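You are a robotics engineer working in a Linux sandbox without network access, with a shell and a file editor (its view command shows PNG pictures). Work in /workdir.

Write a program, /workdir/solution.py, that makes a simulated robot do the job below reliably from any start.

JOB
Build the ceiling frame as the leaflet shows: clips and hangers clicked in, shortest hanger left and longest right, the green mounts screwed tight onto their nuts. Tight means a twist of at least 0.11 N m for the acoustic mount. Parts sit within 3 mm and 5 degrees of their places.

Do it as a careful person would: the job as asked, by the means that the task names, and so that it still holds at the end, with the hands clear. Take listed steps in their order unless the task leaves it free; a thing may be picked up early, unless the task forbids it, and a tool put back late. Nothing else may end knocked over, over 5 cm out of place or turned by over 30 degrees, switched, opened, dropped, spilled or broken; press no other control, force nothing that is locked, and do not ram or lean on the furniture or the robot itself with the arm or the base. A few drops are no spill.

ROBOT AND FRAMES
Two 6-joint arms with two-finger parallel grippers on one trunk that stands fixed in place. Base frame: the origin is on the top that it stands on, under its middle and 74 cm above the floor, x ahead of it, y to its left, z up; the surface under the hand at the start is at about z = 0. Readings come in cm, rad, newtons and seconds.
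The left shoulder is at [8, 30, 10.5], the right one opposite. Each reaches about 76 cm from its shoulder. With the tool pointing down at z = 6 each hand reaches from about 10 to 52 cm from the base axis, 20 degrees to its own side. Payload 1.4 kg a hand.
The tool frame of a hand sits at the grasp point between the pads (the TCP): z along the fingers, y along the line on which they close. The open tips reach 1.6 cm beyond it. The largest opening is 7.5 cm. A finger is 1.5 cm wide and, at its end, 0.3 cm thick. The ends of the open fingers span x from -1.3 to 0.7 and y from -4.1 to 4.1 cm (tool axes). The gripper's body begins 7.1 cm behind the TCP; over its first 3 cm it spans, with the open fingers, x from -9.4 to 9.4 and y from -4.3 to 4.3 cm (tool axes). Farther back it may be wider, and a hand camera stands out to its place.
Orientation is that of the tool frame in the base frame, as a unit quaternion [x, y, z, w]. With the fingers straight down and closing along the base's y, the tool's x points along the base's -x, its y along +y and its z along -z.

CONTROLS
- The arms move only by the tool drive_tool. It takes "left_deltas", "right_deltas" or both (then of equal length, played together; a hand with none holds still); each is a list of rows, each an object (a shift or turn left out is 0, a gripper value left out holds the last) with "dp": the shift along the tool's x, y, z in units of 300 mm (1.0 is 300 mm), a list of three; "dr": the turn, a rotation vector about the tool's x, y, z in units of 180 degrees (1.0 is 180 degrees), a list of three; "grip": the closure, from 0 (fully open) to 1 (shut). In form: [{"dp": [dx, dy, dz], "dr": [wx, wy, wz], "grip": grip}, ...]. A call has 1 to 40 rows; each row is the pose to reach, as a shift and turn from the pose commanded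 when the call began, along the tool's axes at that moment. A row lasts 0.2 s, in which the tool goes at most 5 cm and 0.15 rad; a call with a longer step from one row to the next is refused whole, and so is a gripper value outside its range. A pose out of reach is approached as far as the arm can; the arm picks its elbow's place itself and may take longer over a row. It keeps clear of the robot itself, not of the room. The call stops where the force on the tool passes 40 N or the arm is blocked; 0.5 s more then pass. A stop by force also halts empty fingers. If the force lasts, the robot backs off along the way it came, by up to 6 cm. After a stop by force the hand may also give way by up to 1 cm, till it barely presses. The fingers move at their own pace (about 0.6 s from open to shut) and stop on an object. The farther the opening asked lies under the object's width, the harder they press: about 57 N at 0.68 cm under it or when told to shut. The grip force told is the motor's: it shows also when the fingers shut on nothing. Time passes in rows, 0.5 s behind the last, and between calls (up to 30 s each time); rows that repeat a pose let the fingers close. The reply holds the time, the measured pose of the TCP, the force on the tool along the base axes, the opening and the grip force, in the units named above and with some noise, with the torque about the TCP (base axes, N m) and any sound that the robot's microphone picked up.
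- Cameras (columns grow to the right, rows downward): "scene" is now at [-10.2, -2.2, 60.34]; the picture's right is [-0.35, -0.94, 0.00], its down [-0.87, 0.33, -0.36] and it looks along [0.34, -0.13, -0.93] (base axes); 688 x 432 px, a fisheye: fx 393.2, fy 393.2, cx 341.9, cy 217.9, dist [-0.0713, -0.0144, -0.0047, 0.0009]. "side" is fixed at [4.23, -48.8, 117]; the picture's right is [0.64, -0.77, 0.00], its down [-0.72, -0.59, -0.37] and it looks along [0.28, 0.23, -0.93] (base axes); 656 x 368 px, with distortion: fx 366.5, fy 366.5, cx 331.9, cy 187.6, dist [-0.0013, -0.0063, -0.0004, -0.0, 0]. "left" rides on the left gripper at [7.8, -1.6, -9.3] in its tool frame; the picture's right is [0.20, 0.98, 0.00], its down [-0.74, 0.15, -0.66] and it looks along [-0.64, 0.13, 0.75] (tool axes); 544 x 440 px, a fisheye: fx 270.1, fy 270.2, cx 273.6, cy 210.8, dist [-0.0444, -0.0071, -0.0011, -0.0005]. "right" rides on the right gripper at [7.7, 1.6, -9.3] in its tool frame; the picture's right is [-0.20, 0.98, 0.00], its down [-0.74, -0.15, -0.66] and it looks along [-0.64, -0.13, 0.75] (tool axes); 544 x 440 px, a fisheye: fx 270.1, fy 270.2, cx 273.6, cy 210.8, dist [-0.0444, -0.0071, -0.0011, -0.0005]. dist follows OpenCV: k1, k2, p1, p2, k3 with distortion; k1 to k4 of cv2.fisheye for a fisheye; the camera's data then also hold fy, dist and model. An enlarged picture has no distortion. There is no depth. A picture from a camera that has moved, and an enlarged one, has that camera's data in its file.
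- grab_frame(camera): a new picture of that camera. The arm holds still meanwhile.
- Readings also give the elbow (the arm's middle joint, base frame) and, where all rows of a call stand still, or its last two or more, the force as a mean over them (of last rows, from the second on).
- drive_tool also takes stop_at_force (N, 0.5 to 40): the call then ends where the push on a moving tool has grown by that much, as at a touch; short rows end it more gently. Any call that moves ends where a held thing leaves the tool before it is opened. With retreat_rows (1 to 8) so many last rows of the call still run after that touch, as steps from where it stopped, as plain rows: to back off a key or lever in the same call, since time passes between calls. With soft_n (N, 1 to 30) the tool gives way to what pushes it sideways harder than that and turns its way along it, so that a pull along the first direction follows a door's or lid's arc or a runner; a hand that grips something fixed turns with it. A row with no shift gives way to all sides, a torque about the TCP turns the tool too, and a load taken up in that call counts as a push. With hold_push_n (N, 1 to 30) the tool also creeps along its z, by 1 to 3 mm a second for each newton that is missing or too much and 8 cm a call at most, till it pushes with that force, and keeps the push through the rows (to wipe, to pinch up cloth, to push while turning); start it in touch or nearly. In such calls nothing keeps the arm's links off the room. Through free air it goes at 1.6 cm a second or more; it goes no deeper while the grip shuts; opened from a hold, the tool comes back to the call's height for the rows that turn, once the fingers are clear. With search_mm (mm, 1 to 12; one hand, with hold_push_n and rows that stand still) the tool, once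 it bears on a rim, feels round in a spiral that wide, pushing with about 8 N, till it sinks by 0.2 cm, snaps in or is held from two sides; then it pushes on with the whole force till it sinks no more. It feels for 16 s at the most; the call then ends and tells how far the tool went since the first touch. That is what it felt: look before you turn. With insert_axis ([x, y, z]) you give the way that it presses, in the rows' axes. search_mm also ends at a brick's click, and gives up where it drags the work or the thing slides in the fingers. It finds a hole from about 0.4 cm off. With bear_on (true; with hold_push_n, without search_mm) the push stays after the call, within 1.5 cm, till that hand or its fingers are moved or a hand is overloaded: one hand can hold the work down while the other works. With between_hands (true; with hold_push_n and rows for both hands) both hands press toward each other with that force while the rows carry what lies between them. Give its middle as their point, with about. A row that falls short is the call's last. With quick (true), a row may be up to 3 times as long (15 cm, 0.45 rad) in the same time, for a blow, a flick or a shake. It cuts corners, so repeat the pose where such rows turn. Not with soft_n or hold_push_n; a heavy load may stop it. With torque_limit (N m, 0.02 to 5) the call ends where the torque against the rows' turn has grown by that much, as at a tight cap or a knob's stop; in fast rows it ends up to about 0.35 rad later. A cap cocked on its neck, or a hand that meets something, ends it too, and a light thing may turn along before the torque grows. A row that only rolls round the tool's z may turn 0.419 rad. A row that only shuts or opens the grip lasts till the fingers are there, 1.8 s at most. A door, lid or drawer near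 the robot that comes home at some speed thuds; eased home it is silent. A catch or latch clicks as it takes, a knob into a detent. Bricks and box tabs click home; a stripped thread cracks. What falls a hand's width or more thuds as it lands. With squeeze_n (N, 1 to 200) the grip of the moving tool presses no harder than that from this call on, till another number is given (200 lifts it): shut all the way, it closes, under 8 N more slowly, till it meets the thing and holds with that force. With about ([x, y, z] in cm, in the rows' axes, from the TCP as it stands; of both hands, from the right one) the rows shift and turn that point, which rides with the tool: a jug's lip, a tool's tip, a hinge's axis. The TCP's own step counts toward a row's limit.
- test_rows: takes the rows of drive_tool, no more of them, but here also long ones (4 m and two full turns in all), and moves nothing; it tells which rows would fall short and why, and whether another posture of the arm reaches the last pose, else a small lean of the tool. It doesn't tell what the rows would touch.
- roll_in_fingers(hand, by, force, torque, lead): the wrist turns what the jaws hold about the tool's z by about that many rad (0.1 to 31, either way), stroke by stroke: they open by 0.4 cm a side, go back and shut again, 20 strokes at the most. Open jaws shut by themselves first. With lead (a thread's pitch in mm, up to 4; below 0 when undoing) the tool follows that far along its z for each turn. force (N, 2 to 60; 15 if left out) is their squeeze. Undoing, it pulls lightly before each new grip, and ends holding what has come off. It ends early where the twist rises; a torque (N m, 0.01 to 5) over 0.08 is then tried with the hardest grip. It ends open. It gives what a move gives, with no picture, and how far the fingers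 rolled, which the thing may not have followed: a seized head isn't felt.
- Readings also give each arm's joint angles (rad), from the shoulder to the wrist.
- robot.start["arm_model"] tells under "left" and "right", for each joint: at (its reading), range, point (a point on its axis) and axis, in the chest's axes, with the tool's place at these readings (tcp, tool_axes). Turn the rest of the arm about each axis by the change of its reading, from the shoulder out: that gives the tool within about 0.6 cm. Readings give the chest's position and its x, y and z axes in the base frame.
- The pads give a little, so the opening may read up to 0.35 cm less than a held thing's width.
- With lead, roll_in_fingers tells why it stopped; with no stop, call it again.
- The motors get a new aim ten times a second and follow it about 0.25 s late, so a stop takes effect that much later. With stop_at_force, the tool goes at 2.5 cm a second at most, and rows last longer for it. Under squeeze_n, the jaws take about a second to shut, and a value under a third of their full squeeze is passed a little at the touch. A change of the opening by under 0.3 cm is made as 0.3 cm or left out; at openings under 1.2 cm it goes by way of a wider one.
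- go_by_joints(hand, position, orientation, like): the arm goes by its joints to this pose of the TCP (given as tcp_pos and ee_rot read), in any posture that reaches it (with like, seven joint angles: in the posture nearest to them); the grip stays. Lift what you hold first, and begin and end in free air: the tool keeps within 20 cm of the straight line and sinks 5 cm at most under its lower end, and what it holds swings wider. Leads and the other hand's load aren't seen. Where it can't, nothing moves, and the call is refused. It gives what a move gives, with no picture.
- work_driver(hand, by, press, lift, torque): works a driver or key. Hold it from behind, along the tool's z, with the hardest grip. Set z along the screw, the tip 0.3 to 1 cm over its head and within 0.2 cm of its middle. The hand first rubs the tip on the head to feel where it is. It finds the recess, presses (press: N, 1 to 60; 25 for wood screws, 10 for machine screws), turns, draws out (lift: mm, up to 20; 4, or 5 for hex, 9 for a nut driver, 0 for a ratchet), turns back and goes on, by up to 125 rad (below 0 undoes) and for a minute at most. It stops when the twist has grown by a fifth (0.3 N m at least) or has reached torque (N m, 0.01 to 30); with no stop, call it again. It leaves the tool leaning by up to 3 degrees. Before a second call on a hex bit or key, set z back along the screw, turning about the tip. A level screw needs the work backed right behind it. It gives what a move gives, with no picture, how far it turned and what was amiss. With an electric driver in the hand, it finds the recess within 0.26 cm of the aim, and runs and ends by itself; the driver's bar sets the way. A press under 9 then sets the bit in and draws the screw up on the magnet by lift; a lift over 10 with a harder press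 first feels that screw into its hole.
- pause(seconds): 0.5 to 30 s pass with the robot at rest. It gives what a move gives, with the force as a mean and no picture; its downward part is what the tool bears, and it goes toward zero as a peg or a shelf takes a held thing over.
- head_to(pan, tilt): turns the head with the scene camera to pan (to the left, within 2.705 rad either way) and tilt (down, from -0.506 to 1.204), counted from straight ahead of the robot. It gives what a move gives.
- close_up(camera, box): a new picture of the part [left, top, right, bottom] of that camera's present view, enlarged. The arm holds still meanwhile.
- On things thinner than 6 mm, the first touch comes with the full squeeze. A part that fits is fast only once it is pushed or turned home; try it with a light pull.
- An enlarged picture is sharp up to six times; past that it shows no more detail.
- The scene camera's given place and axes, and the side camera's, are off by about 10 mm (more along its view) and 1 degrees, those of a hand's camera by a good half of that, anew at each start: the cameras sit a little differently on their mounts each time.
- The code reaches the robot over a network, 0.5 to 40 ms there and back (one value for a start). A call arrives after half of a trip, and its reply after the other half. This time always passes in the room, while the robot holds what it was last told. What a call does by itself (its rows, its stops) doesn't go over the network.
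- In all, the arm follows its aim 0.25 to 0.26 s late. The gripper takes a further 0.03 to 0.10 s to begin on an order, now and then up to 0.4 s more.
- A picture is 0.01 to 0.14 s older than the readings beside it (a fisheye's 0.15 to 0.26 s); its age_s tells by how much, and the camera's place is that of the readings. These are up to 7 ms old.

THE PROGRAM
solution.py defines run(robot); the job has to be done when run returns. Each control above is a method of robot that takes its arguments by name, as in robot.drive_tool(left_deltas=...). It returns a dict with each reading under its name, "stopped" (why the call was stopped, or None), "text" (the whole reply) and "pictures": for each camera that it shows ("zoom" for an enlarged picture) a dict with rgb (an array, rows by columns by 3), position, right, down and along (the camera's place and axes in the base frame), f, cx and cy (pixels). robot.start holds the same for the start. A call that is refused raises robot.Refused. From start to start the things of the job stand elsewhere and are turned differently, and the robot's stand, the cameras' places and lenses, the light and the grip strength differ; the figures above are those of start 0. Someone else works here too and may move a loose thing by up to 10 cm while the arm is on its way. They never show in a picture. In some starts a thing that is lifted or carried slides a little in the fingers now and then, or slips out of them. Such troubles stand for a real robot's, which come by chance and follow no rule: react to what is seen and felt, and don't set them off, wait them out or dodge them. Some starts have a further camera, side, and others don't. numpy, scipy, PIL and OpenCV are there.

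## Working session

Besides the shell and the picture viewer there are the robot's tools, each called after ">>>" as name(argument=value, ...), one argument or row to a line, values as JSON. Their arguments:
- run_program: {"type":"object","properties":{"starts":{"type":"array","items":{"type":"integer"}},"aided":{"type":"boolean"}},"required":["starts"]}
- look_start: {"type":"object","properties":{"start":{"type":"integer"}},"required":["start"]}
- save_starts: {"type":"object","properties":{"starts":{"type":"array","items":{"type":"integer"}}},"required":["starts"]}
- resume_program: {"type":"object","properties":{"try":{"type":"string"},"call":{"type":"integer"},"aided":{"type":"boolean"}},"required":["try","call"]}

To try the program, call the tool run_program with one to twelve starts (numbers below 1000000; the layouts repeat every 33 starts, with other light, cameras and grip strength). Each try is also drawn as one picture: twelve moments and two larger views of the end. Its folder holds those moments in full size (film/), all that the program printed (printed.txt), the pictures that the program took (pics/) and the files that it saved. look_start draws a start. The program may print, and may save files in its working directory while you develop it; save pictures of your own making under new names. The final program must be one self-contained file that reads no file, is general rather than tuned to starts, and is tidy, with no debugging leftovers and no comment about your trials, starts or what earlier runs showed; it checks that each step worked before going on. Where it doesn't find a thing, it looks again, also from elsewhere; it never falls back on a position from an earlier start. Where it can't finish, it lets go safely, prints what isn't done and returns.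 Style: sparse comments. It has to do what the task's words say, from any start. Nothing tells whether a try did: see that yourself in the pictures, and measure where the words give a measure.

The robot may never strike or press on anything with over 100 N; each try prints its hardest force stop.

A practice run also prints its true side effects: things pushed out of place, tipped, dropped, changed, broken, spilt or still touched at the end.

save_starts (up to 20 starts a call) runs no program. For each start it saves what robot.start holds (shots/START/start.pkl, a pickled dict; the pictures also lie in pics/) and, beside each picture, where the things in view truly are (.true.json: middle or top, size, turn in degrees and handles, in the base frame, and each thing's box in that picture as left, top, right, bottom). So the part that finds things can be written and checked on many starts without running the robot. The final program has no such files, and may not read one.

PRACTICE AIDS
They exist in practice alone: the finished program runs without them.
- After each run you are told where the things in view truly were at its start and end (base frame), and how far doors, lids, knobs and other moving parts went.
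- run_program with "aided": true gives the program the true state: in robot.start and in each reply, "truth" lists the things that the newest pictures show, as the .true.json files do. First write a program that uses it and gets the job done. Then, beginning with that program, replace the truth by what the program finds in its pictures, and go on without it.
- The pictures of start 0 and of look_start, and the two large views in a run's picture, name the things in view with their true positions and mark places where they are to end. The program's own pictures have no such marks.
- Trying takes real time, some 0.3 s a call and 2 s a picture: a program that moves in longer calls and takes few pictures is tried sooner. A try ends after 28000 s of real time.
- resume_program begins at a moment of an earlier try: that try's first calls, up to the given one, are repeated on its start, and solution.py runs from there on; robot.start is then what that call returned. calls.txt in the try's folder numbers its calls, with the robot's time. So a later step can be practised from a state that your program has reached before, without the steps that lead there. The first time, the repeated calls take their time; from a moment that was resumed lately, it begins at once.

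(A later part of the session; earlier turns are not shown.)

```bash
cd /workdir; cat src/00_geometry.py src/30_kinematics.py src/40_arm.py
```

```text
"""Builds the ceiling frame: channels, clips, hangers and mounts, in the leaflet's order.

Lengths are in cm. Poses are 4x4 matrices; twists are (shift, rotation vector).
"""
import itertools

import cv2
import numpy as np
from scipy.spatial.transform import Rotation

DEG = np.pi / 180


class Trouble(Exception):
    """A step did not work."""


class Blocked(Trouble):
    """The hand has met something on its way."""


class Lost(Trouble):
    """A part is no longer where it was known to be."""

    def __init__(self, part):
        super().__init__(f'the {part.kind.name} is gone')
        part.lost = True


# ---------------------------------------------------------------- geometry

def shift(x=0.0, y=0.0, z=0.0):
    T = np.eye(4)
    T[:3, 3] = x, y, z
    return T


def turn(axis, angle):
    """Rotation about x, y or z by an angle, or by an array of angles."""
    i = 'xyz'.index(axis)
    j, k = (i + 1) % 3, (i + 2) % 3
    T = np.zeros(np.shape(angle) + (4, 4))
    T[..., i, i] = T[..., 3, 3] = 1
    T[..., j, j] = T[..., k, k] = np.cos(angle)
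    T[..., k, j] = np.sin(angle)
    T[..., j, k] = -T[..., k, j]
    return T


def inv(T):
    out = np.zeros_like(T)
    out[..., :3, :3] = np.swapaxes(T[..., :3, :3], -1, -2)
    out[..., :3, 3:] = -out[..., :3, :3] @ T[..., :3, 3:]
    out[..., 3, 3] = 1
    return out


def apply(T, points):
    return np.asarray(points) @ np.swapaxes(T[..., :3, :3], -1, -2) + T[..., None, :3, 3]


def twist(x):
    x = np.asarray(x, float)
    T = np.zeros(x.shape[:-1] + (4, 4))
    T[..., :3, :3] = Rotation.from_rotvec(x[..., 3:]).as_matrix()
    T[..., :3, 3] = x[..., :3]
    T[..., 3, 3] = 1
    return T


def untwist(T):
    return np.concatenate([T[..., :3, 3], Rotation.from_matrix(T[..., :3, :3]).as_rotvec()], -1)


def adjoint(T):
    """Takes a small twist in the frame T to the frame that T is given in."""
    R = T[:3, :3]
    return np.block([[R, np.cross(T[:3, 3], R.T).T], [np.zeros((3, 3)), R]])


def moved(cov, T):
    A = adjoint(T)
    return A @ cov @ A.T


def spread(shifts, degrees):
    """Covariance of a twist."""
    return np.diag(np.r_[np.broadcast_to(shifts, 3), np.broadcast_to(degrees, 3) * DEG] ** 2)


def gap(A, B):
    """Distance and angle (degrees) between two poses."""
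    x = untwist(inv(A) @ B)
    return np.linalg.norm(x[..., :3], axis=-1), np.linalg.norm(x[..., 3:], axis=-1) / DEG


def heading(T):
    return np.arctan2(T[1, 0] - T[0, 1], T[0, 0] + T[1, 1])


def flat(x, y, yaw):
    return shift(x, y) @ turn('z', yaw)


def rectangle(x0, x1, y0, y1, z, inset=0.0):
    x0, x1 = min(x0, x1) + inset, max(x0, x1) - inset
    y0, y1 = min(y0, y1) + inset, max(y0, y1) - inset
    return np.array([(x0, y0, z), (x1, y0, z), (x1, y1, z), (x0, y1, z)])


def circle(r, z, n=24):
    a = np.arange(n) * 2 * np.pi / n
    return np.c_[r * np.cos(a), r * np.sin(a), np.full(n, z)]


def box(x0, x1, y0, y1, z0, z1):
    return np.array([rectangle(x0, x1, y0, y1, z0), rectangle(x0, x1, y0, y1, z1)])


def cylinder(r, z0, z1, n=24):
    return np.array([circle(r, z0, n), circle(r, z1, n)])


class Shape:
    """A body made of convex solids, each a stack of rings of corners; telltale weighs what sets it apart."""

    def __init__(self, solids, telltale=lambda x, y, z: np.isfinite(x)):
        self.solids, self.telltale = solids, telltale
        starts, ends, faces1, faces2, planes = [], [], [], [], []
        for S in solids:
            rings, n, _ = S.shape
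            nxt = np.roll(S, -1, 1)
            sides = np.cross(nxt[1:] - S[:-1], S[1:] - nxt[:-1]).reshape(-1, 3)
            caps = [np.cross(S[i] - S[i].mean(0), nxt[i] - S[i].mean(0)).sum(0) for i in (0, -1)]
            normals = np.vstack([sides, caps])
            at = np.vstack([S[:-1].reshape(-1, 3), S[0, 0], S[-1, 0]])
            normals /= np.linalg.norm(normals, axis=1, keepdims=True)
            normals *= np.sign(((at - S.mean((0, 1))) * normals).sum(1))[:, None]
            planes.append(np.c_[normals, (normals * at).sum(1)])
            sides = normals[:-2].reshape(rings - 1, n, 3)
            bands = np.concatenate([np.tile(normals[-2], (1, n, 1)), sides, np.tile(normals[-1], (1, n, 1))])
            starts += [S, S[:-1]]
            ends += [nxt, S[1:]]
            faces1 += [bands[:-1], sides]
            faces2 += [bands[1:], np.roll(sides, 1, 1)]
        self.starts, self.ends, self.faces1, self.faces2 = (
            np.vstack([a.reshape(-1, 3) for a in group]) for group in (starts, ends, faces1, faces2))
        self.smooth = (self.faces1 * self.faces2).sum(1) > 0.93
        self.planes = np.vstack(planes)
        self.first = np.cumsum([0] + [len(p) for p in planes[:-1]])
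        self.low, self.high = self.starts.min(0), self.starts.max(0)
        self.middle = (self.low + self.high) / 2
        self.radius = np.linalg.norm(self.high - self.middle)

    def emphasis(self, points):
        """Weights that give the telltale points up to half of the say."""
        marks = self.telltale(*points.T)
        return np.where(marks, marks * np.clip((marks == 0).sum() / (marks.sum() + 1), 1, 10), 1)

    def placed(self, T):
        return [apply(T, S) for S in self.solids]

    def hides(self, eye, points, slack=0.0):
        """Which points lie behind the body, grown by slack, as seen from eye."""
        rays = points - eye
        length = np.linalg.norm(rays, axis=1)
        hidden = np.linalg.norm(np.cross(rays, self.middle - eye), axis=1) < (self.radius + slack) * length
        if hidden.any():
            rate = (self.planes[:, :3] @ rays[hidden].T).astype('f4') + np.float32(1e-9)
            t = (self.planes[:, 3:] - self.planes[:, :3] @ eye[:, None] + slack - 0.004).astype('f4') / rate
            enter = np.maximum.reduceat(np.where(rate < 0, t, 0), self.first)
            leave = np.minimum.reduceat(np.where(rate < 0, 9, t), self.first)
            hidden[hidden] = (enter < np.minimum(leave, 1 - 0.03 / length[hidden])).any(0)
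        return hidden

    def edge_points(self, eye, step):
        """Edge numbers and fractions along them of points that face eye, about step rad apart."""
        sight = eye - (self.starts + self.ends) / 2
        far = np.linalg.norm(sight, axis=1)
        sight /= far[:, None]
        c1, c2 = (self.faces1 * sight).sum(1), (self.faces2 * sight).sum(1)
        shown = np.where(self.smooth, c1 * c2 < 0, np.maximum(c1, c2) > 0.05)
        n = np.linalg.norm(np.cross(self.ends - self.starts, sight), axis=1) / far / step
        n = np.where(shown & (n > 0.3), np.clip(n, 1, 150), 0).astype(int)
        edge = np.repeat(np.arange(len(n)), n)
        return edge, (np.arange(len(edge)) - np.repeat(np.cumsum(n) - n, n) + 0.5) / n[edge]

    def at(self, edge, fraction):
        return self.starts[edge] + fraction[:, None] * (self.ends[edge] - self.starts[edge])
# ---------------------------------------------------------------- kinematics

JOINT_AXES = 'zyyyxz'
LINKS = [shift(2, 0, 10.5), shift(z=26.4), shift(z=25.22), shift(z=7.41), shift(), shift(4.39, 0, 16.62)]
LOW = np.array([-2.5, -1.53, 0.1, -1.29, -1.53, -2.055])
HIGH = np.array([2.5, 2.05, 2.8, 1.776, 1.53, 2.055])
STIFFNESS = np.array([80, 80, 80, 10, 10, 10.0])  # N m / rad


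def chain(base, q):
    """The frame behind each joint, and last the tool's."""
    frames, T = [], base
    for i, axis in enumerate(JOINT_AXES):
        frames.append(T @ turn(axis, q[..., i]))
        T = frames[-1] @ LINKS[i]
    return frames + [T]


def joints(base, tool):
    """Joint angles for tool poses; the elbow's angle is 0 where they are too far."""
    W = inv(base) @ tool @ inv(LINKS[5])
    x, y, z = np.moveaxis(W[..., :3, 3], -1, 0)
    swing = np.arctan2(y, x)
    W = turn('z', -swing) @ W
    pitch = np.arctan2(W[..., 0, 2], W[..., 2, 2]) % (2 * np.pi)
    lean = -np.arcsin(np.clip(W[..., 1, 2], -1, 1))
    roll = np.arctan2(W[..., 1, 0], W[..., 1, 1])
    out, up = np.hypot(x, y) - 2 - 7.41 * np.sin(pitch), z - 10.5 - 7.41 * np.cos(pitch)
    elbow = np.arccos(np.clip((out ** 2 + up ** 2 - 26.4 ** 2 - 25.22 ** 2) / (2 * 26.4 * 25.22), -1, 1))
    shoulder = np.arctan2(out, up) - np.arctan2(25.22 * np.sin(elbow), 26.4 + 25.22 * np.cos(elbow))
    return np.stack([swing, shoulder, elbow, pitch - shoulder - elbow, lean, roll], -1)


def room_in_joints(q):
    return np.minimum(q - LOW, HIGH - q).min(-1)


def gravity_torques(q):
    frames = chain(np.eye(4), q)
    at = [T[..., :3, 3] for T in frames]
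    weights = [(1, 1.4, (at[1] + at[2]) / 2), (2, 1.0, (at[2] + at[3]) / 2), (3, 0.45, at[4]),
               (5, 0.9, apply(frames[6], [[-3, 0, -10]])[..., 0, :])]
    return np.stack([
        sum((frames[j][..., :3, 'xyz'.index(axis)] * np.cross(where - at[j], [0, 0, -0.0981 * mass])).sum(-1)
            for last, mass, where in weights if last >= j)
        for j, axis in enumerate(JOINT_AXES)], -1)


class Calibration:
    """Learns, from where a camera finds itself to be, how it differs from what is read."""

    def __init__(self, model, mean, sigma, noise):
        self.model, self.noise = model, noise
        self.mean, self.stiffness = np.array(mean, float), np.diag(np.asarray(sigma, float) ** -2)
        self.values, self.cov = self.mean.copy(), np.linalg.inv(self.stiffness)
        self.readings, self.poses, self.roots = [], [], []

    def slopes(self, readings):
        poses = self.model(self.values, readings)
        steps = 1e-5 * np.eye(len(self.values))
        return poses, np.stack([untwist(inv(poses) @ self.model(self.values + s, readings)) / 1e-5 for s in steps], -1)

    def predict(self, reading):
        """The camera's pose, and the covariance of that in its own frame."""
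        poses, J = self.slopes(reading[None])
        return poses[0], J[0] @ self.cov @ J[0].T + self.noise

    def fix(self, which, mean, information):
        self.mean[which] = self.values[which] = mean
        self.stiffness[which, which] = information
        self.update()

    def add(self, reading, pose, information):
        information = np.linalg.solve(np.eye(6) + information @ self.noise, information)
        size, axes = np.linalg.eigh((information + information.T) / 2)
        self.readings.append(reading)
        self.poses.append(pose)
        self.roots.append((axes * np.sqrt(np.maximum(size, 0))).T)
        self.update()

    def update(self):
        self.cov = np.linalg.inv(self.stiffness)
        readings, seen, roots = np.array(self.readings), np.array(self.poses), np.array(self.roots)
        for _ in range(2 if self.poses else 0):
            poses, J = self.slopes(readings)
            error = (roots @ untwist(inv(poses) @ seen)[..., None])[..., 0]
            trust = 1 / (1 + (error ** 2).sum(1) / 25) if len(seen) > 8 else np.ones(len(seen))
            J = roots @ J
            self.cov = np.linalg.inv(np.einsum('n,nia,nib->ab', trust, J, J) + self.stiffness)
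            self.values += self.cov @ (np.einsum('n,nia,ni->a', trust, J, error)
                                       - self.stiffness @ (self.values - self.mean))
# ---------------------------------------------------------------- the robot

class Link:
    """Passes calls on to the robot and keeps its last readings."""

    def __init__(self, robot):
        self.robot = robot
        self.start = self.readings = robot.start
        self.snaps = 0

    def __call__(self, name, **arguments):
        try:
            reply = getattr(self.robot, name)(**arguments)
        except self.robot.Refused as refusal:
            raise Trouble(f'{name} was refused: {refusal}')
        if 'left_tcp_pos' in reply:
            self.readings = reply
        self.snaps += 'snap' in reply['text']
        return reply

    def picture(self, camera, points, least, most=170):
        """An enlarged picture that takes in points (camera frame), 2 * least to 2 * most pixels wide."""
        lens = self.start['pictures'][camera]
        points = np.array(points, float)
        off = np.linalg.norm(points[:, :2], axis=1, keepdims=True) + 1e-9
        angle = np.arctan2(off, points[:, 2:])
        size = np.array(lens['rgb'].shape[1::-1])
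        uv = points[:, :2] / off * lens['f'] * angle * (1 - 0.05 * angle ** 2) + [lens['cx'], lens['cy']]
        shown = ((uv > 0) & (uv < size)).all(1)
        uv = uv[shown] if shown.any() else uv.clip(0, size)
        low, high = uv.min(0), uv.max(0)
        half = int(np.clip((high - low).max() / 2 + 12, least, most))
        u, v = map(int, np.clip((low + high) / 2, half, size - half))
        reply = self('close_up', camera=camera, box=[u - half, v - half, u + half, v + half])
        return View(reply['pictures']['zoom'])


class Look:
    """A picture, with what is known of where its camera was and of what rides in front of it."""

    def __init__(self, view, calibration, reading, riders=()):
        self.view, self.calibration, self.reading = view, calibration, reading
        self.riders = list(riders)
        self.camera, self.cov = calibration.predict(reading)

    def cover(self, bodies):
        return self.riders + [(shape, inv(self.camera) @ pose, 0.1) for shape, pose in bodies]

    def sees(self, points, bodies=()):
        """Which points are in the picture and not covered."""
        Q = apply(inv(self.camera), points)
        free = (Q[:, 2] > 1) & self.view.inside(self.view.pixels(Q))
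        for other, place, slack in self.cover(bodies):
            free[free] = ~other.hides(inv(place)[:3, 3], apply(inv(place), Q[free]), slack)
        return free

    def find(self, shape, pose, doubt, bodies=(), searches=1):
        prior = inv(self.camera) @ pose
        own = moved(self.cov, inv(prior))
        fit = self.view.locate(shape, prior, doubt + own, self.cover(bodies), searches)
        blame = own @ np.linalg.solve(doubt + own, untwist(inv(prior) @ fit.pose))
        fit.world = self.camera @ fit.pose @ twist(-blame)
        return fit

    def learn(self, fit, pose, doubt):
        A = adjoint(inv(fit.pose))
        information = np.linalg.solve(np.eye(6) + fit.information @ doubt, fit.information)
        self.calibration.add(self.reading, pose @ inv(fit.pose), A.T @ information @ A)
        self.camera, self.cov = self.calibration.predict(self.reading)

    def seen(self, fit):
        """The body's pose as this camera's arm has to aim at it."""
        return self.camera @ fit.pose


class Head:
    def __init__(self, link):
        self.link = link
        sigma = np.r_[1, 1, 1.5, np.full(3, DEG), np.full(3, 0.3), np.full(3, 0.2 * DEG)]
        self.calibration = Calibration(lambda v, given: twist(v[6:]) @ given @ twist(v[:6]),
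                                       np.zeros(12), sigma, spread(0.05, 0.05))

    def look_at(self, x, y, half=150):
        tilt = min(1.2, np.arctan2(62, np.hypot(x + 8, y)))
        self.link('head_to', pan=float(np.arctan2(y, x + 8)), tilt=float(tilt))
        view = self.link.picture('scene', [[0, 0, 1]], half, half)
        self.look = Look(view, self.calibration, view.given)
        return self.look

    def zoom(self, points):
        view = self.link.picture('scene', apply(inv(self.look.camera), points), 40)
        return Look(view, self.calibration, view.given)


class Arm:
    def __init__(self, link, name):
        self.link, self.name = link, name
        self.side = 1 if name == 'left' else -1
        self.base = shift(6, 30 * self.side)
        self.mount = inv(self.read_tool()) @ camera_pose(link.start['pictures'][name])
        self.held = None
        self.ready = False
        self.failed = []
        # base shift and tilt, joint offsets, joint sag per N m, camera shift and turn
        mean = np.r_[0, 0, 0, np.r_[0, -0.6, 0, np.zeros(6), 0, 0.05, 0, 0.5, 1.0, 0] * DEG, np.zeros(6)]
        sigma = np.r_[1.5, 1.5, 0.6, np.r_[0.6, 0.6, 1.5, np.full(6, 2.2), 0.01, 0.06, 0.1, 0.3, 0.5, 0.5] * DEG,
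                      0.45, 0.45, 0.9, np.full(3, 0.5 * DEG)]
        self.calibration = Calibration(self.camera_model, mean, sigma, spread(0.12, 0.25))

    def read(self, what):
        return self.link.readings[f'{self.name}_{what}']

    def read_tool(self):
        T = shift(*self.read('tcp_pos'))
        T[:3, :3] = Rotation.from_quat(self.read('ee_rot')).as_matrix()
        return T

    def q(self):
        return joints(self.base, self.read_tool())

    def frames(self, q, values=None):
        """Where the links truly are at the read angles q."""
        v = self.calibration.values if values is None else values
        return chain(self.base @ twist(v[:6]), q + v[6:12] + v[12:18] * gravity_torques(q))

    def camera_model(self, values, q):
        return self.frames(q, values)[-1] @ self.mount @ twist(values[18:])

    def tool(self):
        return self.frames(self.q())[-1]

    def eye(self):
        """The camera's true pose in the tool frame."""
        return self.mount @ twist(self.calibration.values[18:])

    def solve(self, tool):
        """The read angles at which the tool truly has this pose."""
        v = self.calibration.values
        q = joints(self.base @ twist(v[:6]), tool) - v[6:12]
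        return q - v[12:18] * gravity_torques(q)

    def drive(self, poses, opening=None, origin=None, **options):
        """Plays read poses as rows, counted from origin or else from where the tool is read to be."""
        origin = self.read_tool() if origin is None else origin
        for first in range(0, len(poses), 40):
            steps = untwist(inv(origin) @ poses[first:first + 40])
            rows = [{'dp': (x[:3] / 30).tolist(), 'dr': (x[3:] / np.pi).tolist()} for x in steps]
            if opening is not None:
                rows[0]['grip'] = float(np.clip(1 - opening / 7.5, 0, 1))
            reply = self.link('drive_tool', **{f'{self.name}_deltas': rows}, **options)
            if self.held and self.read('grip_width') < max(0.4 * self.held.width, 0.2):
                raise Lost(self.release())
            if reply['stopped']:
                break
            origin = poses[first:first + 40][-1]
        return reply

    def follow(self, path, step=4.0, opening=None, **options):
        """Moves through read joint angles, step cm a row at most."""
        poses = chain(self.base, between(path, 0.01))[-1]
        distance, angle = gap(poses[:-1], poses[1:])
        run = np.r_[0, np.cumsum(np.maximum(distance / step, angle / min(7.0, 2.5 * step)))]
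        marks = np.linspace(0, run[-1], int(run[-1]) + 2)[1:]
        marks = np.r_[marks[:-1], marks[-1] - 0.3 * marks[0], marks[-1]] if run[-1] > 1 else marks
        q = np.stack([np.interp(marks, run, column) for column in between(path, 0.01).T], 1)
        return self.drive(chain(self.base, q)[-1], opening, **options)

    def go(self, tool, step=1.5, opening=None, **options):
        """Goes straight toward a true pose."""
        here, aim = self.read_tool(), chain(self.base, self.solve(tool))[-1]
        distance, angle = gap(here, aim)
        rows = int(max(distance / step, angle / (3 * step))) + 1
        fractions = np.r_[np.arange(1, rows + 1) / rows, 1]
        return self.drive(here @ twist(np.outer(fractions, untwist(inv(here) @ aim))), opening, **options)

    def reach(self, tool, step=1.5, within=0.1):
        """Goes to a true pose and corrects what the soft joints leave; tells whether it got there."""
        for _ in range(4):
            reply = self.go(tool, step)
            if self.ease() or reply['stopped']:
                raise Blocked(f'the {self.name} hand has met something')
            off = np.linalg.norm((self.tool() - tool)[:3, 3] * (1, 1, 0.5))
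            if off < within or 'out of reach' in reply['text']:
                break
        return off < within + 0.15

    def trace(self, tools, opening=None, **options):
        """Plays true poses as rows."""
        return self.drive(chain(self.base, self.solve(np.array(tools)))[-1], opening, **options)

    def push(self, q, before, after):
        """Changes the downward force of the tool, which rests at q, by straining the soft joints."""
        frames = chain(self.base, q)
        levers = [T[:3, 'xyz'.index(axis)] @ np.cross(frames[6][:3, 3] - T[:3, 3], (0, 0, -0.01))
                  for T, axis in zip(frames, JOINT_AXES)]
        forces = np.r_[np.linspace(before, after, int(abs(after - before) / 2) + 2), after]
        poses = chain(self.base, q + np.outer(forces, levers / STIFFNESS))[-1]
        return self.drive(poses[1:], origin=poses[0])

    def ease(self):
        """Takes back a push or pull that the tool is left with; tells whether there was one."""
        force = self.read('wrist_force')[2]
        if abs(force) > 7:
            self.push(self.q(), force, 0)
        return abs(force) > 7

    def feel_down(self, most):
        """Lowers the tool till it no longer follows, and eases off; tells whether it met something."""
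        top, lag = self.read('tcp_pos')[2], 0
        while lag < 0.7 and top - self.read('tcp_pos')[2] < most:
            before = self.read_tool()
            self.drive(np.array([shift(z=-0.3) @ before] * 2))
            sunk = before[2, 3] - self.read('tcp_pos')[2]
            lag = lag + 0.3 - sunk if sunk < 0.15 else 0
        if lag >= 0.7:
            self.drive(np.array([shift(z=lag) @ self.read_tool()] * 2))
        return lag >= 0.7

    def feel_round(self, goal):
        """Feels for a hole, pushing straight down."""
        self.drive(np.array([self.read_tool()] * 2), hold_push_n=8, search_mm=4, insert_axis=(-goal[2, :3]).tolist())
        self.ease()

    def release(self):
        part, self.held = self.held, None
        part.pose, part.in_hand = self.tool() @ part.in_hand, None
        return part

    def grip(self, opening, **options):
        self.drive(np.array([self.read_tool()] * 2), opening, **options)
        return self.read('grip_width')

    def look(self, points, least=100):
        """A picture of points, given as the arm would aim at them."""
        view = self.link.picture(self.name, apply(inv(self.tool() @ self.eye()), points), least, 200)
        riders = [(finger_shape(self.read('grip_width')), inv(self.eye()), 0.08),
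                  (Shape([box(-9.4, 1, -6, 6, -9, -6.3)]), inv(self.eye()), 0)]
        return Look(view, self.calibration, joints(self.base, view.given @ inv(self.mount)), riders)

    def has_in_view(self, part):
        camera = self.tool() @ self.eye()
        x, y, z = apply(inv(camera), part.corners()).T
        sight = camera[:3, 3] - part.middle()
        return ((np.abs(x) < 0.9 * z) & (y > -0.8 * z) & (y < 0.15 * z)).all() and np.linalg.norm(sight) < 1.5 * sight[2]

    def find_fingers(self, earlier):
        """Measures the camera's place on the hand; it counts once two pictures agree."""
        view = self.link.picture(self.name, apply(inv(self.mount), [(0, 4, 2), (0, -4, 2), (0, 0, -2)]), 110)
        prior = spread((0.45, 0.45, 0.9), 0.5)
        fit = view.locate(finger_shape(self.read('grip_width')), inv(self.mount), moved(prior, self.mount), (), 4)
        if fit.score > 0.3:
            for other in earlier:
                if gap(fit.pose, other)[0] < 0.08:
                    A = adjoint(inv(fit.pose))
                    mean = (untwist(inv(fit.pose @ self.mount)) + untwist(inv(other @ self.mount))) / 2
                    self.calibration.fix(slice(18, 24), mean, np.linalg.inv(prior) + A.T @ fit.information @ A)
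                    return True
            earlier.append(fit.pose)
        return False

    def balls(self, q, opening, held=None):
        """Middles and radii of balls that fill the arm from its elbow on, and what it holds."""
        frames = self.frames(q)
        hand = hand_balls(opening, self.side)
        if held:
            hand = np.vstack([hand, np.c_[apply(held.in_hand, held.kind.balls[:, :3]), held.kind.balls[:, 3]]])
        elbow, wrist, end = (frames[i][..., None, :3, 3] for i in (2, 3, 4))
        links = [elbow + (wrist - elbow) * t for t in (0, 0.25, 0.5, 0.75, 1)] + [end]
        return np.concatenate(links + [apply(frames[-1], hand[:, :3])], -2), np.r_[np.full(6, 4.5), hand[:, 3]]

    def silhouette(self):
        frames = self.frames(self.q())
        solids = Shape([cylinder(6, 0, 16, 8)]).placed(self.base)
        for i, length in ((1, 26.4), (2, 25.2), (3, 7.4), (5, 17)):
            solids += Shape([cylinder(5.5, -4, length + 2, 8)]).placed(frames[i])
        return Shape(solids + Shape([box(0, 10, -3.5, 3.5, -14, -8)]).placed(frames[6]))


def between(path, step):
    pieces = [np.linspace(a, b, int(np.abs(b - a).max() / step) + 2)[1:] for a, b in zip(path[:-1], path[1:])]
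    return np.vstack([path[0]] + pieces)
```

```bash
cd /workdir; cat src/10_models.py src/50_table.py
```

```text
# ---------------------------------------------------------------- the things

SIDES = (1, -1)
ROWS = (10.5, 0.0, -10.5)
COLUMNS = (7.2, -7.2)
UPRIGHT, DOWN = np.eye(4), turn('y', np.pi)


def jig_shape():
    def block(x0, x1, y0, y1, top):
        return np.array([rectangle(x0, x1, y0, y1, 1.2), rectangle(x0, x1, y0, y1, top - 0.3),
                         rectangle(x0, x1, y0, y1, top, 0.3)])

    def pocket(end, top):
        return Shape([block(end, end + 1.34, -3.71, 3.71, top)]
                     + [block(end - 1.26, end, 2.41 * s, 3.71 * s, top) for s in SIDES])

    solids = [box(-13.5, 13.5, -17, 17, 0, 1.2)]
    for s in SIDES:
        for y in ROWS:
            solids += pocket(11.56, 4.1).placed(flat(0, y, (1 - s) * np.pi / 2))
        for x in COLUMNS:
            solids += pocket(15.06, 2.3).placed(flat(x, 0, s * np.pi / 2))
        solids += [cylinder(0.37, 1.2, 1.22, 16) + [12.3 * s, 15.8 * t, 0] for t in SIDES]
    return Shape(solids)


def channel_shape(length, tabs):
    a = length / 2
    solids = [box(-a, a, -2.35, 2.35, 0, 0.08)]
    for s in SIDES:
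        solids += [box(-a, a, 2.27 * s, 2.35 * s, 0.08, 1.72), box(-a, a, 1.75 * s, 2.35 * s, 1.72, 1.8)]
        if tabs:
            solids.append(np.array([rectangle(x * s, 1.68 * s, -1.2, 1.2, z)
                                    for x, z in ((1.35, 0.08), (1.35, 0.45), (1.6, 0.75))]))
    return Shape(solids, lambda x, y, z: (np.abs(x) > a - 0.01) | (np.abs(y) < 1.3))


def clip_shape():
    solids = [box(-2.7, 2.7, -2.11, 2.11, 2.84, 3.07), cylinder(0.36, 3.07, 3.09, 16)]
    for s in SIDES:
        solids.append(box(2.45 * s, 2.7 * s, -2.11, 2.11, 1.1, 2.84))
        solids.append(np.array([rectangle(2.45 * s, 2.7 * s, -y, y, z)
                                for y, z in ((1.27, 0), (1.715, 0.42), (1.715, 1.1))]))
    return Shape(solids)


def hanger_shape(length):
    return Shape([np.array([rectangle(-1.3, 1.3, -1.7, 1.7, 0, 0.36), rectangle(-1.3, 1.3, -1.7, 1.7, 0.4)]),
                  box(-1.3, 1.3, 1.46, 1.7, 0.4, 2.82), box(-1.3, 1.3, -1.46, -1.7, 0.4, 2.82),
                  box(-1.3, 1.3, -1.7, 1.7, 2.82, 3.08), cylinder(0.575, 3.08, 3.58, 6),
                  cylinder(0.575, length - 1.57, length - 1.07, 6),
                  np.array([circle(0.27, 3.58), circle(0.27, length - 0.12), circle(0.19, length)])],
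                 lambda x, y, z: (z > 4) * (1 + ((z > length - 0.13) | (np.hypot(x, y) > 0.4))))


def mount_shape():
    return Shape([cylinder(1.58, 0, 0.3), cylinder(1.45, 0.3, 2.6), cylinder(1.9, 2.6, 2.9),
                  cylinder(0.38, 2.9, 2.92, 16)])


def finger_shape(opening):
    def ring(z, thick, side):
        u = (1.6 - z) / 6.4
        back, inner = -0.7 - 5.8 * u, -0.05 + 0.36 * u
        corners = ((0.6, inner), (back, inner), (back, (inner + thick) / 2), (0.6, thick))
        return [(x, side * (opening / 2 + y), z) for x, y in corners]

    levels = ((1.6, 0.27), (-1.02, 0.736), (-4.8, 2.33))
    return Shape([np.array([ring(*a, s), ring(*b, s)]) for s in SIDES for a, b in zip(levels, levels[1:])])


def hand_balls(opening, side):
    """The gripper and its camera as balls (x, y, z, radius) in the tool frame."""
    finger = [(0.45, 1.45, 0.16), (-0.6, 1.45, 0.16), (0.35, 0.4, 0.27), (-1.55, 0.4, 0.25), (0.25, -1, 0.4),
              (-1.3, -1, 0.35), (-2.7, -1, 0.3), (-0.2, -2.8, 0.8), (-2.2, -2.8, 0.65), (-4.1, -2.8, 0.5),
              (-0.6, -5, 1.25), (-3.2, -5, 1.0), (-5.9, -5, 0.8), (-8.3, -5.8, 1.0)]
    return np.array([(x, s * (opening / 2 + r), z, r) for x, z, r in finger for s in SIDES]
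                    + [(x, y, -8.6, 2.0) for x in (-1.2, -7.6) for y in (-3.2, 0, 3.2)]
                    + [(-4.4, 0, -12, 3.6), (3.5, -0.8 * side, -12.5, 1.6), (8.4, -1.7 * side, -9.8, 2.3)])


class Grasp:
    """A tool pose in a part's frame. A final one serves to fit the part, a rough one only to shift it."""

    def __init__(self, pose, width, final, price):
        self.pose, self.width, self.final, self.price = pose, width, final, price
        self.rough = price >= 2


def pinches(point, width, headings, leans, depth, final=(), price=0.0, cants=(0,), tilt=UPRIGHT):
    """Grasps with the middle of the fingertips depth past point; a positive lean lowers the camera."""
    return [Grasp(shift(*point) @ inv(tilt) @ turn('z', h * DEG) @ turn('x', cant * DEG) @ turn('y', -lean * DEG)
                  @ DOWN @ shift(z=depth - 1.6), width, lean in final, price + abs(cant) / 20)
            for h in headings for lean in leans for cant in cants]


class Kind:
    """A sort of part. Its odd rests and grasps are for when it has fallen; least is the score of a true sighting."""

    def __init__(self, name, shape, least, entry, symmetry, tilts, grasps, odd_tilts=(), odd_grasps=(), boxes=None):
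        self.name, self.shape, self.least, self.entry = name, shape, least, entry
        self.alike = turn('z', np.arange(symmetry) * 2 * np.pi / symmetry)
        self.rests = [self.rest(tilt) for tilt in tilts]
        self.all_rests = self.rests + [self.rest(tilt) for tilt in odd_tilts]
        self.grasps, self.all_grasps = grasps, grasps + list(odd_grasps)
        self.boxes = np.array(boxes or [(shape.low, shape.high)], float)
        self.family = [self]
        balls = []
        for low, high in self.boxes:
            r = min((high - low).min() / 2, 1.0)
            grid = [np.linspace(a + r, b - r, int(np.ceil((b - a - 2 * r) / 2.5)) + 1) for a, b in zip(low, high)]
            balls += [(*p, r) for p in itertools.product(*grid)]
        self.balls = np.array(balls)

    def rest(self, tilt):
        """The pose in which the part, turned so, lies on the table with its middle over the origin."""
        middle = apply(tilt, [self.shape.middle])[0]
        return shift(-middle[0], -middle[1], -apply(tilt, self.shape.starts)[:, 2].min()) @ tilt

    def tumbles(self):
        """Tilts that come near to every way in which the part may lie on uneven ground."""
        leans = np.arange(0, 23 if self in CHANNELS else 181, 22.5) * DEG
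        return [turn('y', lean) @ turn('z', roll) for lean in leans for roll in np.linspace(
            0, np.pi, 1 if self is MOUNT else max(2 * round(4 * np.sin(lean)), 1), endpoint=False)]


def channel_kind(name, length):
    grasps = []
    for lean, s in itertools.product(range(-24, 41, 8), SIDES):
        height, way = 0.7 + 0.6 * abs(np.sin(lean * DEG)), ([90 - 90 * s], [lean], 0)
        for x in (0, 3, -3, 6, -6):
            grasps += pinches((x - 0.9 * s, 0, height), 4.7, *way, final=[lean], price=abs(x) / 4)
        for x, y in itertools.product((3.5, -3.5), (2.05, -2.05)):
            grasps += pinches((x - 0.9 * s, y, height + 0.1), 0.6, *way, price=2)
    return Kind(name, channel_shape(length, length < 25), 0.42, 1.1, 2, [UPRIGHT], grasps)


def clip_kind():
    grasps = pinches((0, 0, 2.1), 5.4, (90, 270), range(-36, 55, 6), 0.5, final=range(-30, 43))
    grasps += pinches((0, 0, 2.95), 4.2, (0, 180), range(-36, 61, 6), 0.7)
    grasps += pinches((0, 0, 2.4), 5.4, (70, 90, 110, 250, 270, 290), (40, 46, 52), 0.5, price=2, cants=CANTS)
    odd = pinches((0, 0, 1.8), 5.4, (90, 270), range(60, 320, 8), 0.5, price=0.3)
    for s in SIDES:
        odd += pinches((2.57 * s, 0, 1.7), 4.2, (0, 180), range(0, 360, 8), 0.5, price=0.5)
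    return Kind('clip', clip_shape(), 0.44, 2.9, 2, [UPRIGHT], grasps,
                [DOWN, turn('x', np.pi / 2), turn('y', np.pi / 2)], odd)


def hanger_kind(name, length, droop, hold, width):
    lying, on_wall = turn('y', (90 + droop) * DEG), turn('y', (90 + 1.45 * droop) * DEG) @ turn('z', np.pi / 2)
    grasps = pinches((0, 0, length - 1.3), 1.0, (0, 180), range(-30, 43, 6), 0.6, final=range(-30, 43))
    grasps += pinches((0, 0, hold), width, (0, 180), range(52, 141, 8), 0.4)
    grasps += pinches((-0.4, 0, 1.8), 3.4, (0, 180), range(-24, 49, 8), 0.4, price=2, tilt=lying)
    grasps += pinches((-0.9, 0, 1.6), 4.0, [h for h in range(0, 360, 30) if h % 180], range(16, 49, 8), 0.4,
                      price=3, tilt=lying)
    odd = pinches((0, 0, hold), width, (60, 90, 120, 240, 270, 300), range(4, 141, 8), 0.4, price=0.3)
    odd += pinches((0, 0, 1.7), 3.4, (0, 180), range(48, 313, 12), 0.4, price=0.6)
    odd += pinches((0, 0, 2.9), 2.6, (90, 270), [*range(48, 133, 12), *range(228, 313, 12)], 0.4, price=0.6)
    boxes = [((-1.3, -1.7, 0), (1.3, 1.7, 3.1)), ((-0.5, -0.5, 3.1), (0.5, 0.5, length))]
    return Kind(name, hanger_shape(length), 0.34, 1.75, 2, [lying, UPRIGHT], grasps, [on_wall], odd, boxes)


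def mount_kind():
    grasps = pinches((0, 0, 2.75), 3.8, range(0, 360, 15), range(0, 57, 8), 0.8, final=range(41))
    grasps += pinches((0, 0, 2.5), 3.8, range(0, 360, 8), (46, 52), 0.7, price=2, cants=CANTS)
    odd = pinches((0, 0, 2.75), 3.8, (0, 180), [*range(64, 137, 8), *range(-136, -23, 8)], 0.6, price=0.3)
    odd += pinches((0, 0, 0.15), 3.16, range(0, 360, 15), range(-180, -123, 8), 0.6, price=0.3)
    odd += pinches((0, 0, 0.15), 3.16, range(0, 360, 15), (132, 140, 148), 0.6, price=0.3)
    return Kind('mount', mount_shape(), 0.42, 1.0, 24, [UPRIGHT], grasps, [DOWN, turn('y', 83 * DEG)], odd)


CANTS = (0, 20, -20)
CHANNELS = LONG, SHORT = channel_kind('long channel', 30), channel_kind('short channel', 23)
CLIP, MOUNT = clip_kind(), mount_kind()
HANGERS = [hanger_kind('short hanger', 7.5, 0, 6.2, 1.0), hanger_kind('medium hanger', 9.5, 0, 8.2, 1.0),
           hanger_kind('long hanger', 11.5, 6, 7.0, 0.58)]
LONG.family = SHORT.family = CHANNELS
HANGERS[0].family = HANGERS[1].family = HANGERS[2].family = HANGERS
JIG = jig_shape()
LEAFLET = Shape([box(0, 0.3, -21.15, 21.15, 0, 30.2)])

# The places in the jig's frame, step by step
STEPS = [[(LONG, shift(x, 0, 1.2) @ turn('z', np.pi / 2)) for x in COLUMNS],
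         [(SHORT, shift(0, y, 3.0)) for y in ROWS],
         [(CLIP, shift(x, y, 1.9) @ turn('z', np.pi / 2)) for x in COLUMNS for y in ROWS],
         *[[(kind, shift(0, y, 3.08))] for kind, y in zip(HANGERS, ROWS)],
         [(MOUNT, shift(0, y, 2.01 + kind.shape.high[2])) for kind, y in zip(HANGERS, ROWS)]]
# ---------------------------------------------------------------- what is where

FIXED = spread(0.02, 0.05)


class Part:
    """A part; its rest is one of its kind's, or None where it does not lie flat on the table."""

    def __init__(self, kind, rest, pose):
        self.kind, self.rest, self.pose = kind, rest, pose
        self.in_hand = self.grasp = self.width = self.place = None
        self.vague = True
        self.lost = self.fast = False
        self.turned = 0
        self.tried = []

    def held(self):
        return self.in_hand is not None

    def fallen(self):
        return not any(self.rest is rest for rest in self.kind.rests)

    def doubt(self, far, degrees):
        if self.rest is None:
            return spread(far, degrees)
        along = 2.5 if self.vague and self.kind in CHANNELS else far
        return moved(spread((along, far, 0.06), (0.6, 0.8, degrees)), inv(self.rest))

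    def lay(self, pose):
        self.pose = pose
        if self.rest is not None:
            T = pose @ self.kind.alike @ inv(self.rest)
            T = T[np.argmax(T[:, 2, 2] - 0.02 * (np.arange(len(T)) > 0))]
            self.pose = flat(*T[:2, 3], heading(T)) @ self.rest

    def middle(self):
        return apply(self.pose, [self.kind.shape.middle])[0]

    def corners(self, pose=None):
        grid = np.linspace(self.kind.shape.low, self.kind.shape.high, 5)
        return apply(self.pose if pose is None else pose, list(itertools.product(*grid.T)))


class Obstacles:
    def __init__(self, boxes):
        """boxes: (pose, low corner, high corner, growth) each."""
        self.back = inv(np.array([T @ shift(*(np.add(low, high) / 2)) for T, low, high, _ in boxes]))
        self.half = np.array([np.subtract(high, low) / 2 + grow for _, low, high, grow in boxes])

    def distance(self, points):
        """From each point to the nearest box, up to 12 cm."""
        least = np.full(points.shape[:-1], 12.0)
        cloud = points.reshape(-1, 3)
        centre, size = (cloud.min(0) + cloud.max(0)) / 2, np.linalg.norm(np.ptp(cloud, axis=0)) / 2
        for back, half in zip(self.back, self.half):
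            if np.linalg.norm(np.maximum(np.abs(apply(back, [centre])) - half, 0)) < size + 12:
                beyond = np.maximum(np.abs(apply(back, points)) - half, 0)
                least = np.minimum(least, np.sqrt((beyond ** 2).sum(-1)))
        return least


class Table:
    def __init__(self):
        self.jig = self.leaflet = None
        self.loose, self.fitted = [], []
        self.frame = JIG

    def fit_in(self, part, place):
        self.loose.remove(part)
        self.fitted.append(part)
        part.place, part.pose, part.fast = place, self.jig @ place, part.kind is not MOUNT
        self.reshape()

    def take_out(self, part):
        self.fitted.remove(part)
        self.loose.append(part)
        part.tried.append(part.place)
        part.place, part.rest, part.turned = None, None, 0
        self.reshape()

    def reshape(self):
        self.frame = Shape(JIG.solids + [S for part in self.fitted for S in part.kind.shape.placed(part.place)])

    def undone(self):
        """The kinds and places, in the leaflet's order, of the parts that are not fast yet."""
        return [(kind, place) for step in STEPS for kind, place in step
                if not any(part.place is place and part.fast for part in self.fitted)]

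    def places_for(self, part):
        """The free places of a part. A mount takes the thread of one rod only and tries them longest first."""
        places = [place for kind, place in self.undone() if kind is part.kind]
        if part.kind is MOUNT:
            return [min(places, key=lambda place: (sum(place is other for other in part.tried), -place[2, 3]))]
        return places

    def bodies(self, but=None):
        """What may hide a loose part."""
        return [(self.frame, self.jig), (LEAFLET, self.leaflet)] + [
            (part.kind.shape, part.pose) for part in self.loose if part is not but and not part.held()]

    def obstacles(self, but=(), arm=None):
        boxes = [(self.jig, S.min((0, 1)), S.max((0, 1)), 0) for S in JIG.solids if np.ptp(S[..., 2]) > 1]
        boxes += [(self.leaflet, LEAFLET.low, LEAFLET.high, 0.5), (self.leaflet, (0, -17, 0), (16, 17, 30), 0),
                  (shift(-3), (-7, -6, 0), (7, 6, 70), 1)]
        for s in SIDES:
            boxes += [(shift(6, 30 * s), (-4, -4, 0), (4, 4, 15), 0.5),
                      (shift(6, 30 * s), (-4, -10, 0), (4, 10, 0.6), 0.5)]
        for part in self.loose + self.fitted:
            if part not in but and not part.held():
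                grow = 0 if part in self.fitted else 0.5 if part.vague else 0.2
                boxes += [(part.pose, low, high, grow) for low, high in part.kind.boxes]
        if arm:
            boxes += [(shift(*p), (0, 0, 0), (0, 0, 0), r) for p, r in zip(*arm.balls(arm.q(), 7.5)) if r > 1]
        return Obstacles(boxes)

    def on_top(self, points, margin=0.0):
        """Whether points lie over the table, and off the jig and the leaflet."""
        x, y, _ = np.moveaxis(apply(inv(self.jig), points), -1, 0)
        return ((np.asarray(points)[..., 0] > margin - 5) & (x < 36 - margin) & (np.abs(y) < 62.5 - margin)
                & ((np.abs(y) > np.where(x > 17.5, 21, 17)) | (x < -13.5) | (np.abs(x - 15.5) < 2)))


class Hunt:
    """How likely a missing part is to lie at each point of a grid over the table and the jig."""

    def __init__(self, table, near, every_way):
        self.every_way = every_way
        cells = np.array(list(itertools.product(np.arange(-39, 36, 3.0), np.arange(-60, 61, 3.0), [1])))
        self.on_jig = (np.abs(cells[:, :2]) < (13.5, 17)).all(1)
        self.cells = apply(table.jig, cells) + np.outer(self.on_jig, (0, 0, 4))
        free = table.on_top(self.cells) & (table.obstacles().distance(self.cells) > 1)
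        self.chance = 1.0 * np.where(self.on_jig, every_way, free)
        if near is not None:
            self.chance /= 1 + (np.linalg.norm((self.cells - near)[:, :2], axis=1) / 12) ** 3
        apart = np.linalg.norm(self.cells[:, None] - self.cells, axis=2)
        self.nearness = np.exp(-(apart / 9) ** 2) * (self.on_jig[:, None] == self.on_jig)

    def next_aim(self):
        best = (self.nearness @ self.chance).argmax()
        self.chance *= 1 - 0.5 * self.nearness[best]
        return self.cells[best], self.on_jig[best]

    def rule_out(self, look, bodies, on_jig, reach, factor):
        seen = np.all([look.sees(self.cells + corner, bodies) for corner in rectangle(-2, 2, -2, 2, 0)], 0)
        seen &= np.linalg.norm(self.cells - look.camera[:3, 3], axis=1) < reach
        self.chance[seen & (self.on_jig == on_jig)] *= factor


def recognise(look, part, bodies, far, leniency=0.0):
    """Fits the part and those like it, and makes it the one whose telltale edges show best."""
    guesses = [(part.kind, part.rest, part.pose)]
    for kind in part.kind.family:
        if kind is not part.kind:
            rest, pose = None, part.pose
            if part.rest is not None:
                rest = kind.all_rests[[r is part.rest for r in part.kind.all_rests].index(True)]
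                pose = part.pose @ inv(part.rest) @ rest
                pose[:2, 3] = part.pose[:2, 3]
            guesses += [(kind, rest, pose @ shift(x)) for x in ((3.5, -3.5) if kind in CHANNELS else (0,))]
    fits = [look.find(kind.shape, pose, part.doubt(far, 7 * far), bodies, 2) for kind, _, pose in guesses]
    least = part.kind.least - leniency
    good = [min(fit.score, fit.plain) > least for fit in fits]
    best = np.argmax([fit.proof + 3 * (fit is fits[0]) for fit in fits] + 999 * np.array(good))
    fit = fits[best]
    if good[best] and fit.count > 80 and fit.proof > 2:
        part.kind, part.rest, _ = guesses[best]
        part.lay(fit.world)
        return fit


def best_first(found):
    return [part for score, part in sorted(found, key=lambda pair: -pair[0]) if score > 0.28]


def spot_parts(look, table, kinds, bodies, every_way, around=None):
    """Likely parts on the table in a picture."""
    size = look.view.rgb.shape[0]
    seen = look.view.on_plane(look.camera, np.array(list(itertools.product((0, size), (0, size)))), 0)
    if around is not None:
        seen = around[:2] + np.array([[-28], [28]])
    low = np.maximum(seen.min(0), (-8, table.jig[1, 3] - 66))
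    high = np.minimum(seen.max(0), table.jig[:2, 3] + (40, 66))
    if (high - low).min() < 20:
        return []
    look.view.blank(look.cover(bodies))
    scan = Scan(look.view, look.camera, (low[0], high[0], low[1], high[1]))
    found = []
    for kind in kinds:
        for rest in kind.all_rests if every_way or kind in HANGERS else kind.rests:
            shape = Shape(kind.shape.placed(rest))
            upright = rest[2, 2] ** 2 > 0.9
            yaws = np.arange(0, 2 * np.pi / (len(kind.alike) if upright else 1), 0.4 / shape.radius)
            spots = [spot for _, spot in scan.best(shape, yaws, 30) if table.on_top(spot[:3, 3])]
            for spot in spots[:8 if kind is CLIP else 5]:
                part = Part(kind, rest, spot @ rest)
                if look.sees(apply(part.pose, kind.shape.starts), bodies).mean() > 0.6:
                    fit = look.find(kind.shape, part.pose, part.doubt(0.3, 30 / shape.radius), bodies, kind in CHANNELS)
                    part.lay(fit.world)
                    found.append((min(fit.score, fit.plain + 0.05), part))
    return best_first(found)


def spot_on_frame(look, table, kinds):
    """Likely parts that lie any way up on the jig, found among the edges that the frame does not account for."""
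    look.view.disregard(table.frame, inv(look.camera) @ table.jig)
    x, y = table.jig[:2, 3]
    scan = Scan(look.view, look.camera, (x - 20, x + 20, y - 23, y + 23))
    found = []
    for kind in kinds:
        seeds = []
        for tilt in kind.tumbles():
            pose = shift(z=2.2) @ kind.rest(tilt)
            yaws = np.arange(0, 2 * np.pi, 0.5 / kind.shape.radius)
            seeds += [(score, spot @ pose) for score, spot in scan.best(Shape(kind.shape.placed(pose)), yaws, 3)]
        poses = [pose for _, pose in sorted(seeds, key=lambda seed: -seed[0])[:30]]
        poses += [table.jig @ place @ shift(z=0.5) for other, place in table.undone() if other is kind]
        for pose in poses:
            fit = look.find(kind.shape, pose, moved(spread((0.4, 0.4, 1.0), 8), inv(pose) @ shift(*pose[:3, 3])),
                            table.bodies(), 1)
            found.append((fit.score * min(fit.count / 60, 1), Part(kind, None, fit.world)))
    return best_first(found)


def overlap(a, b):
    def within(a, b):
        points = apply(inv(b.pose) @ a.pose, a.kind.balls[:, :3])[:, None]
        return (np.maximum(b.kind.boxes[:, 0] - points, points - b.kind.boxes[:, 1]).max(-1) < 0.3).any()

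    return within(a, b) or within(b, a)
```

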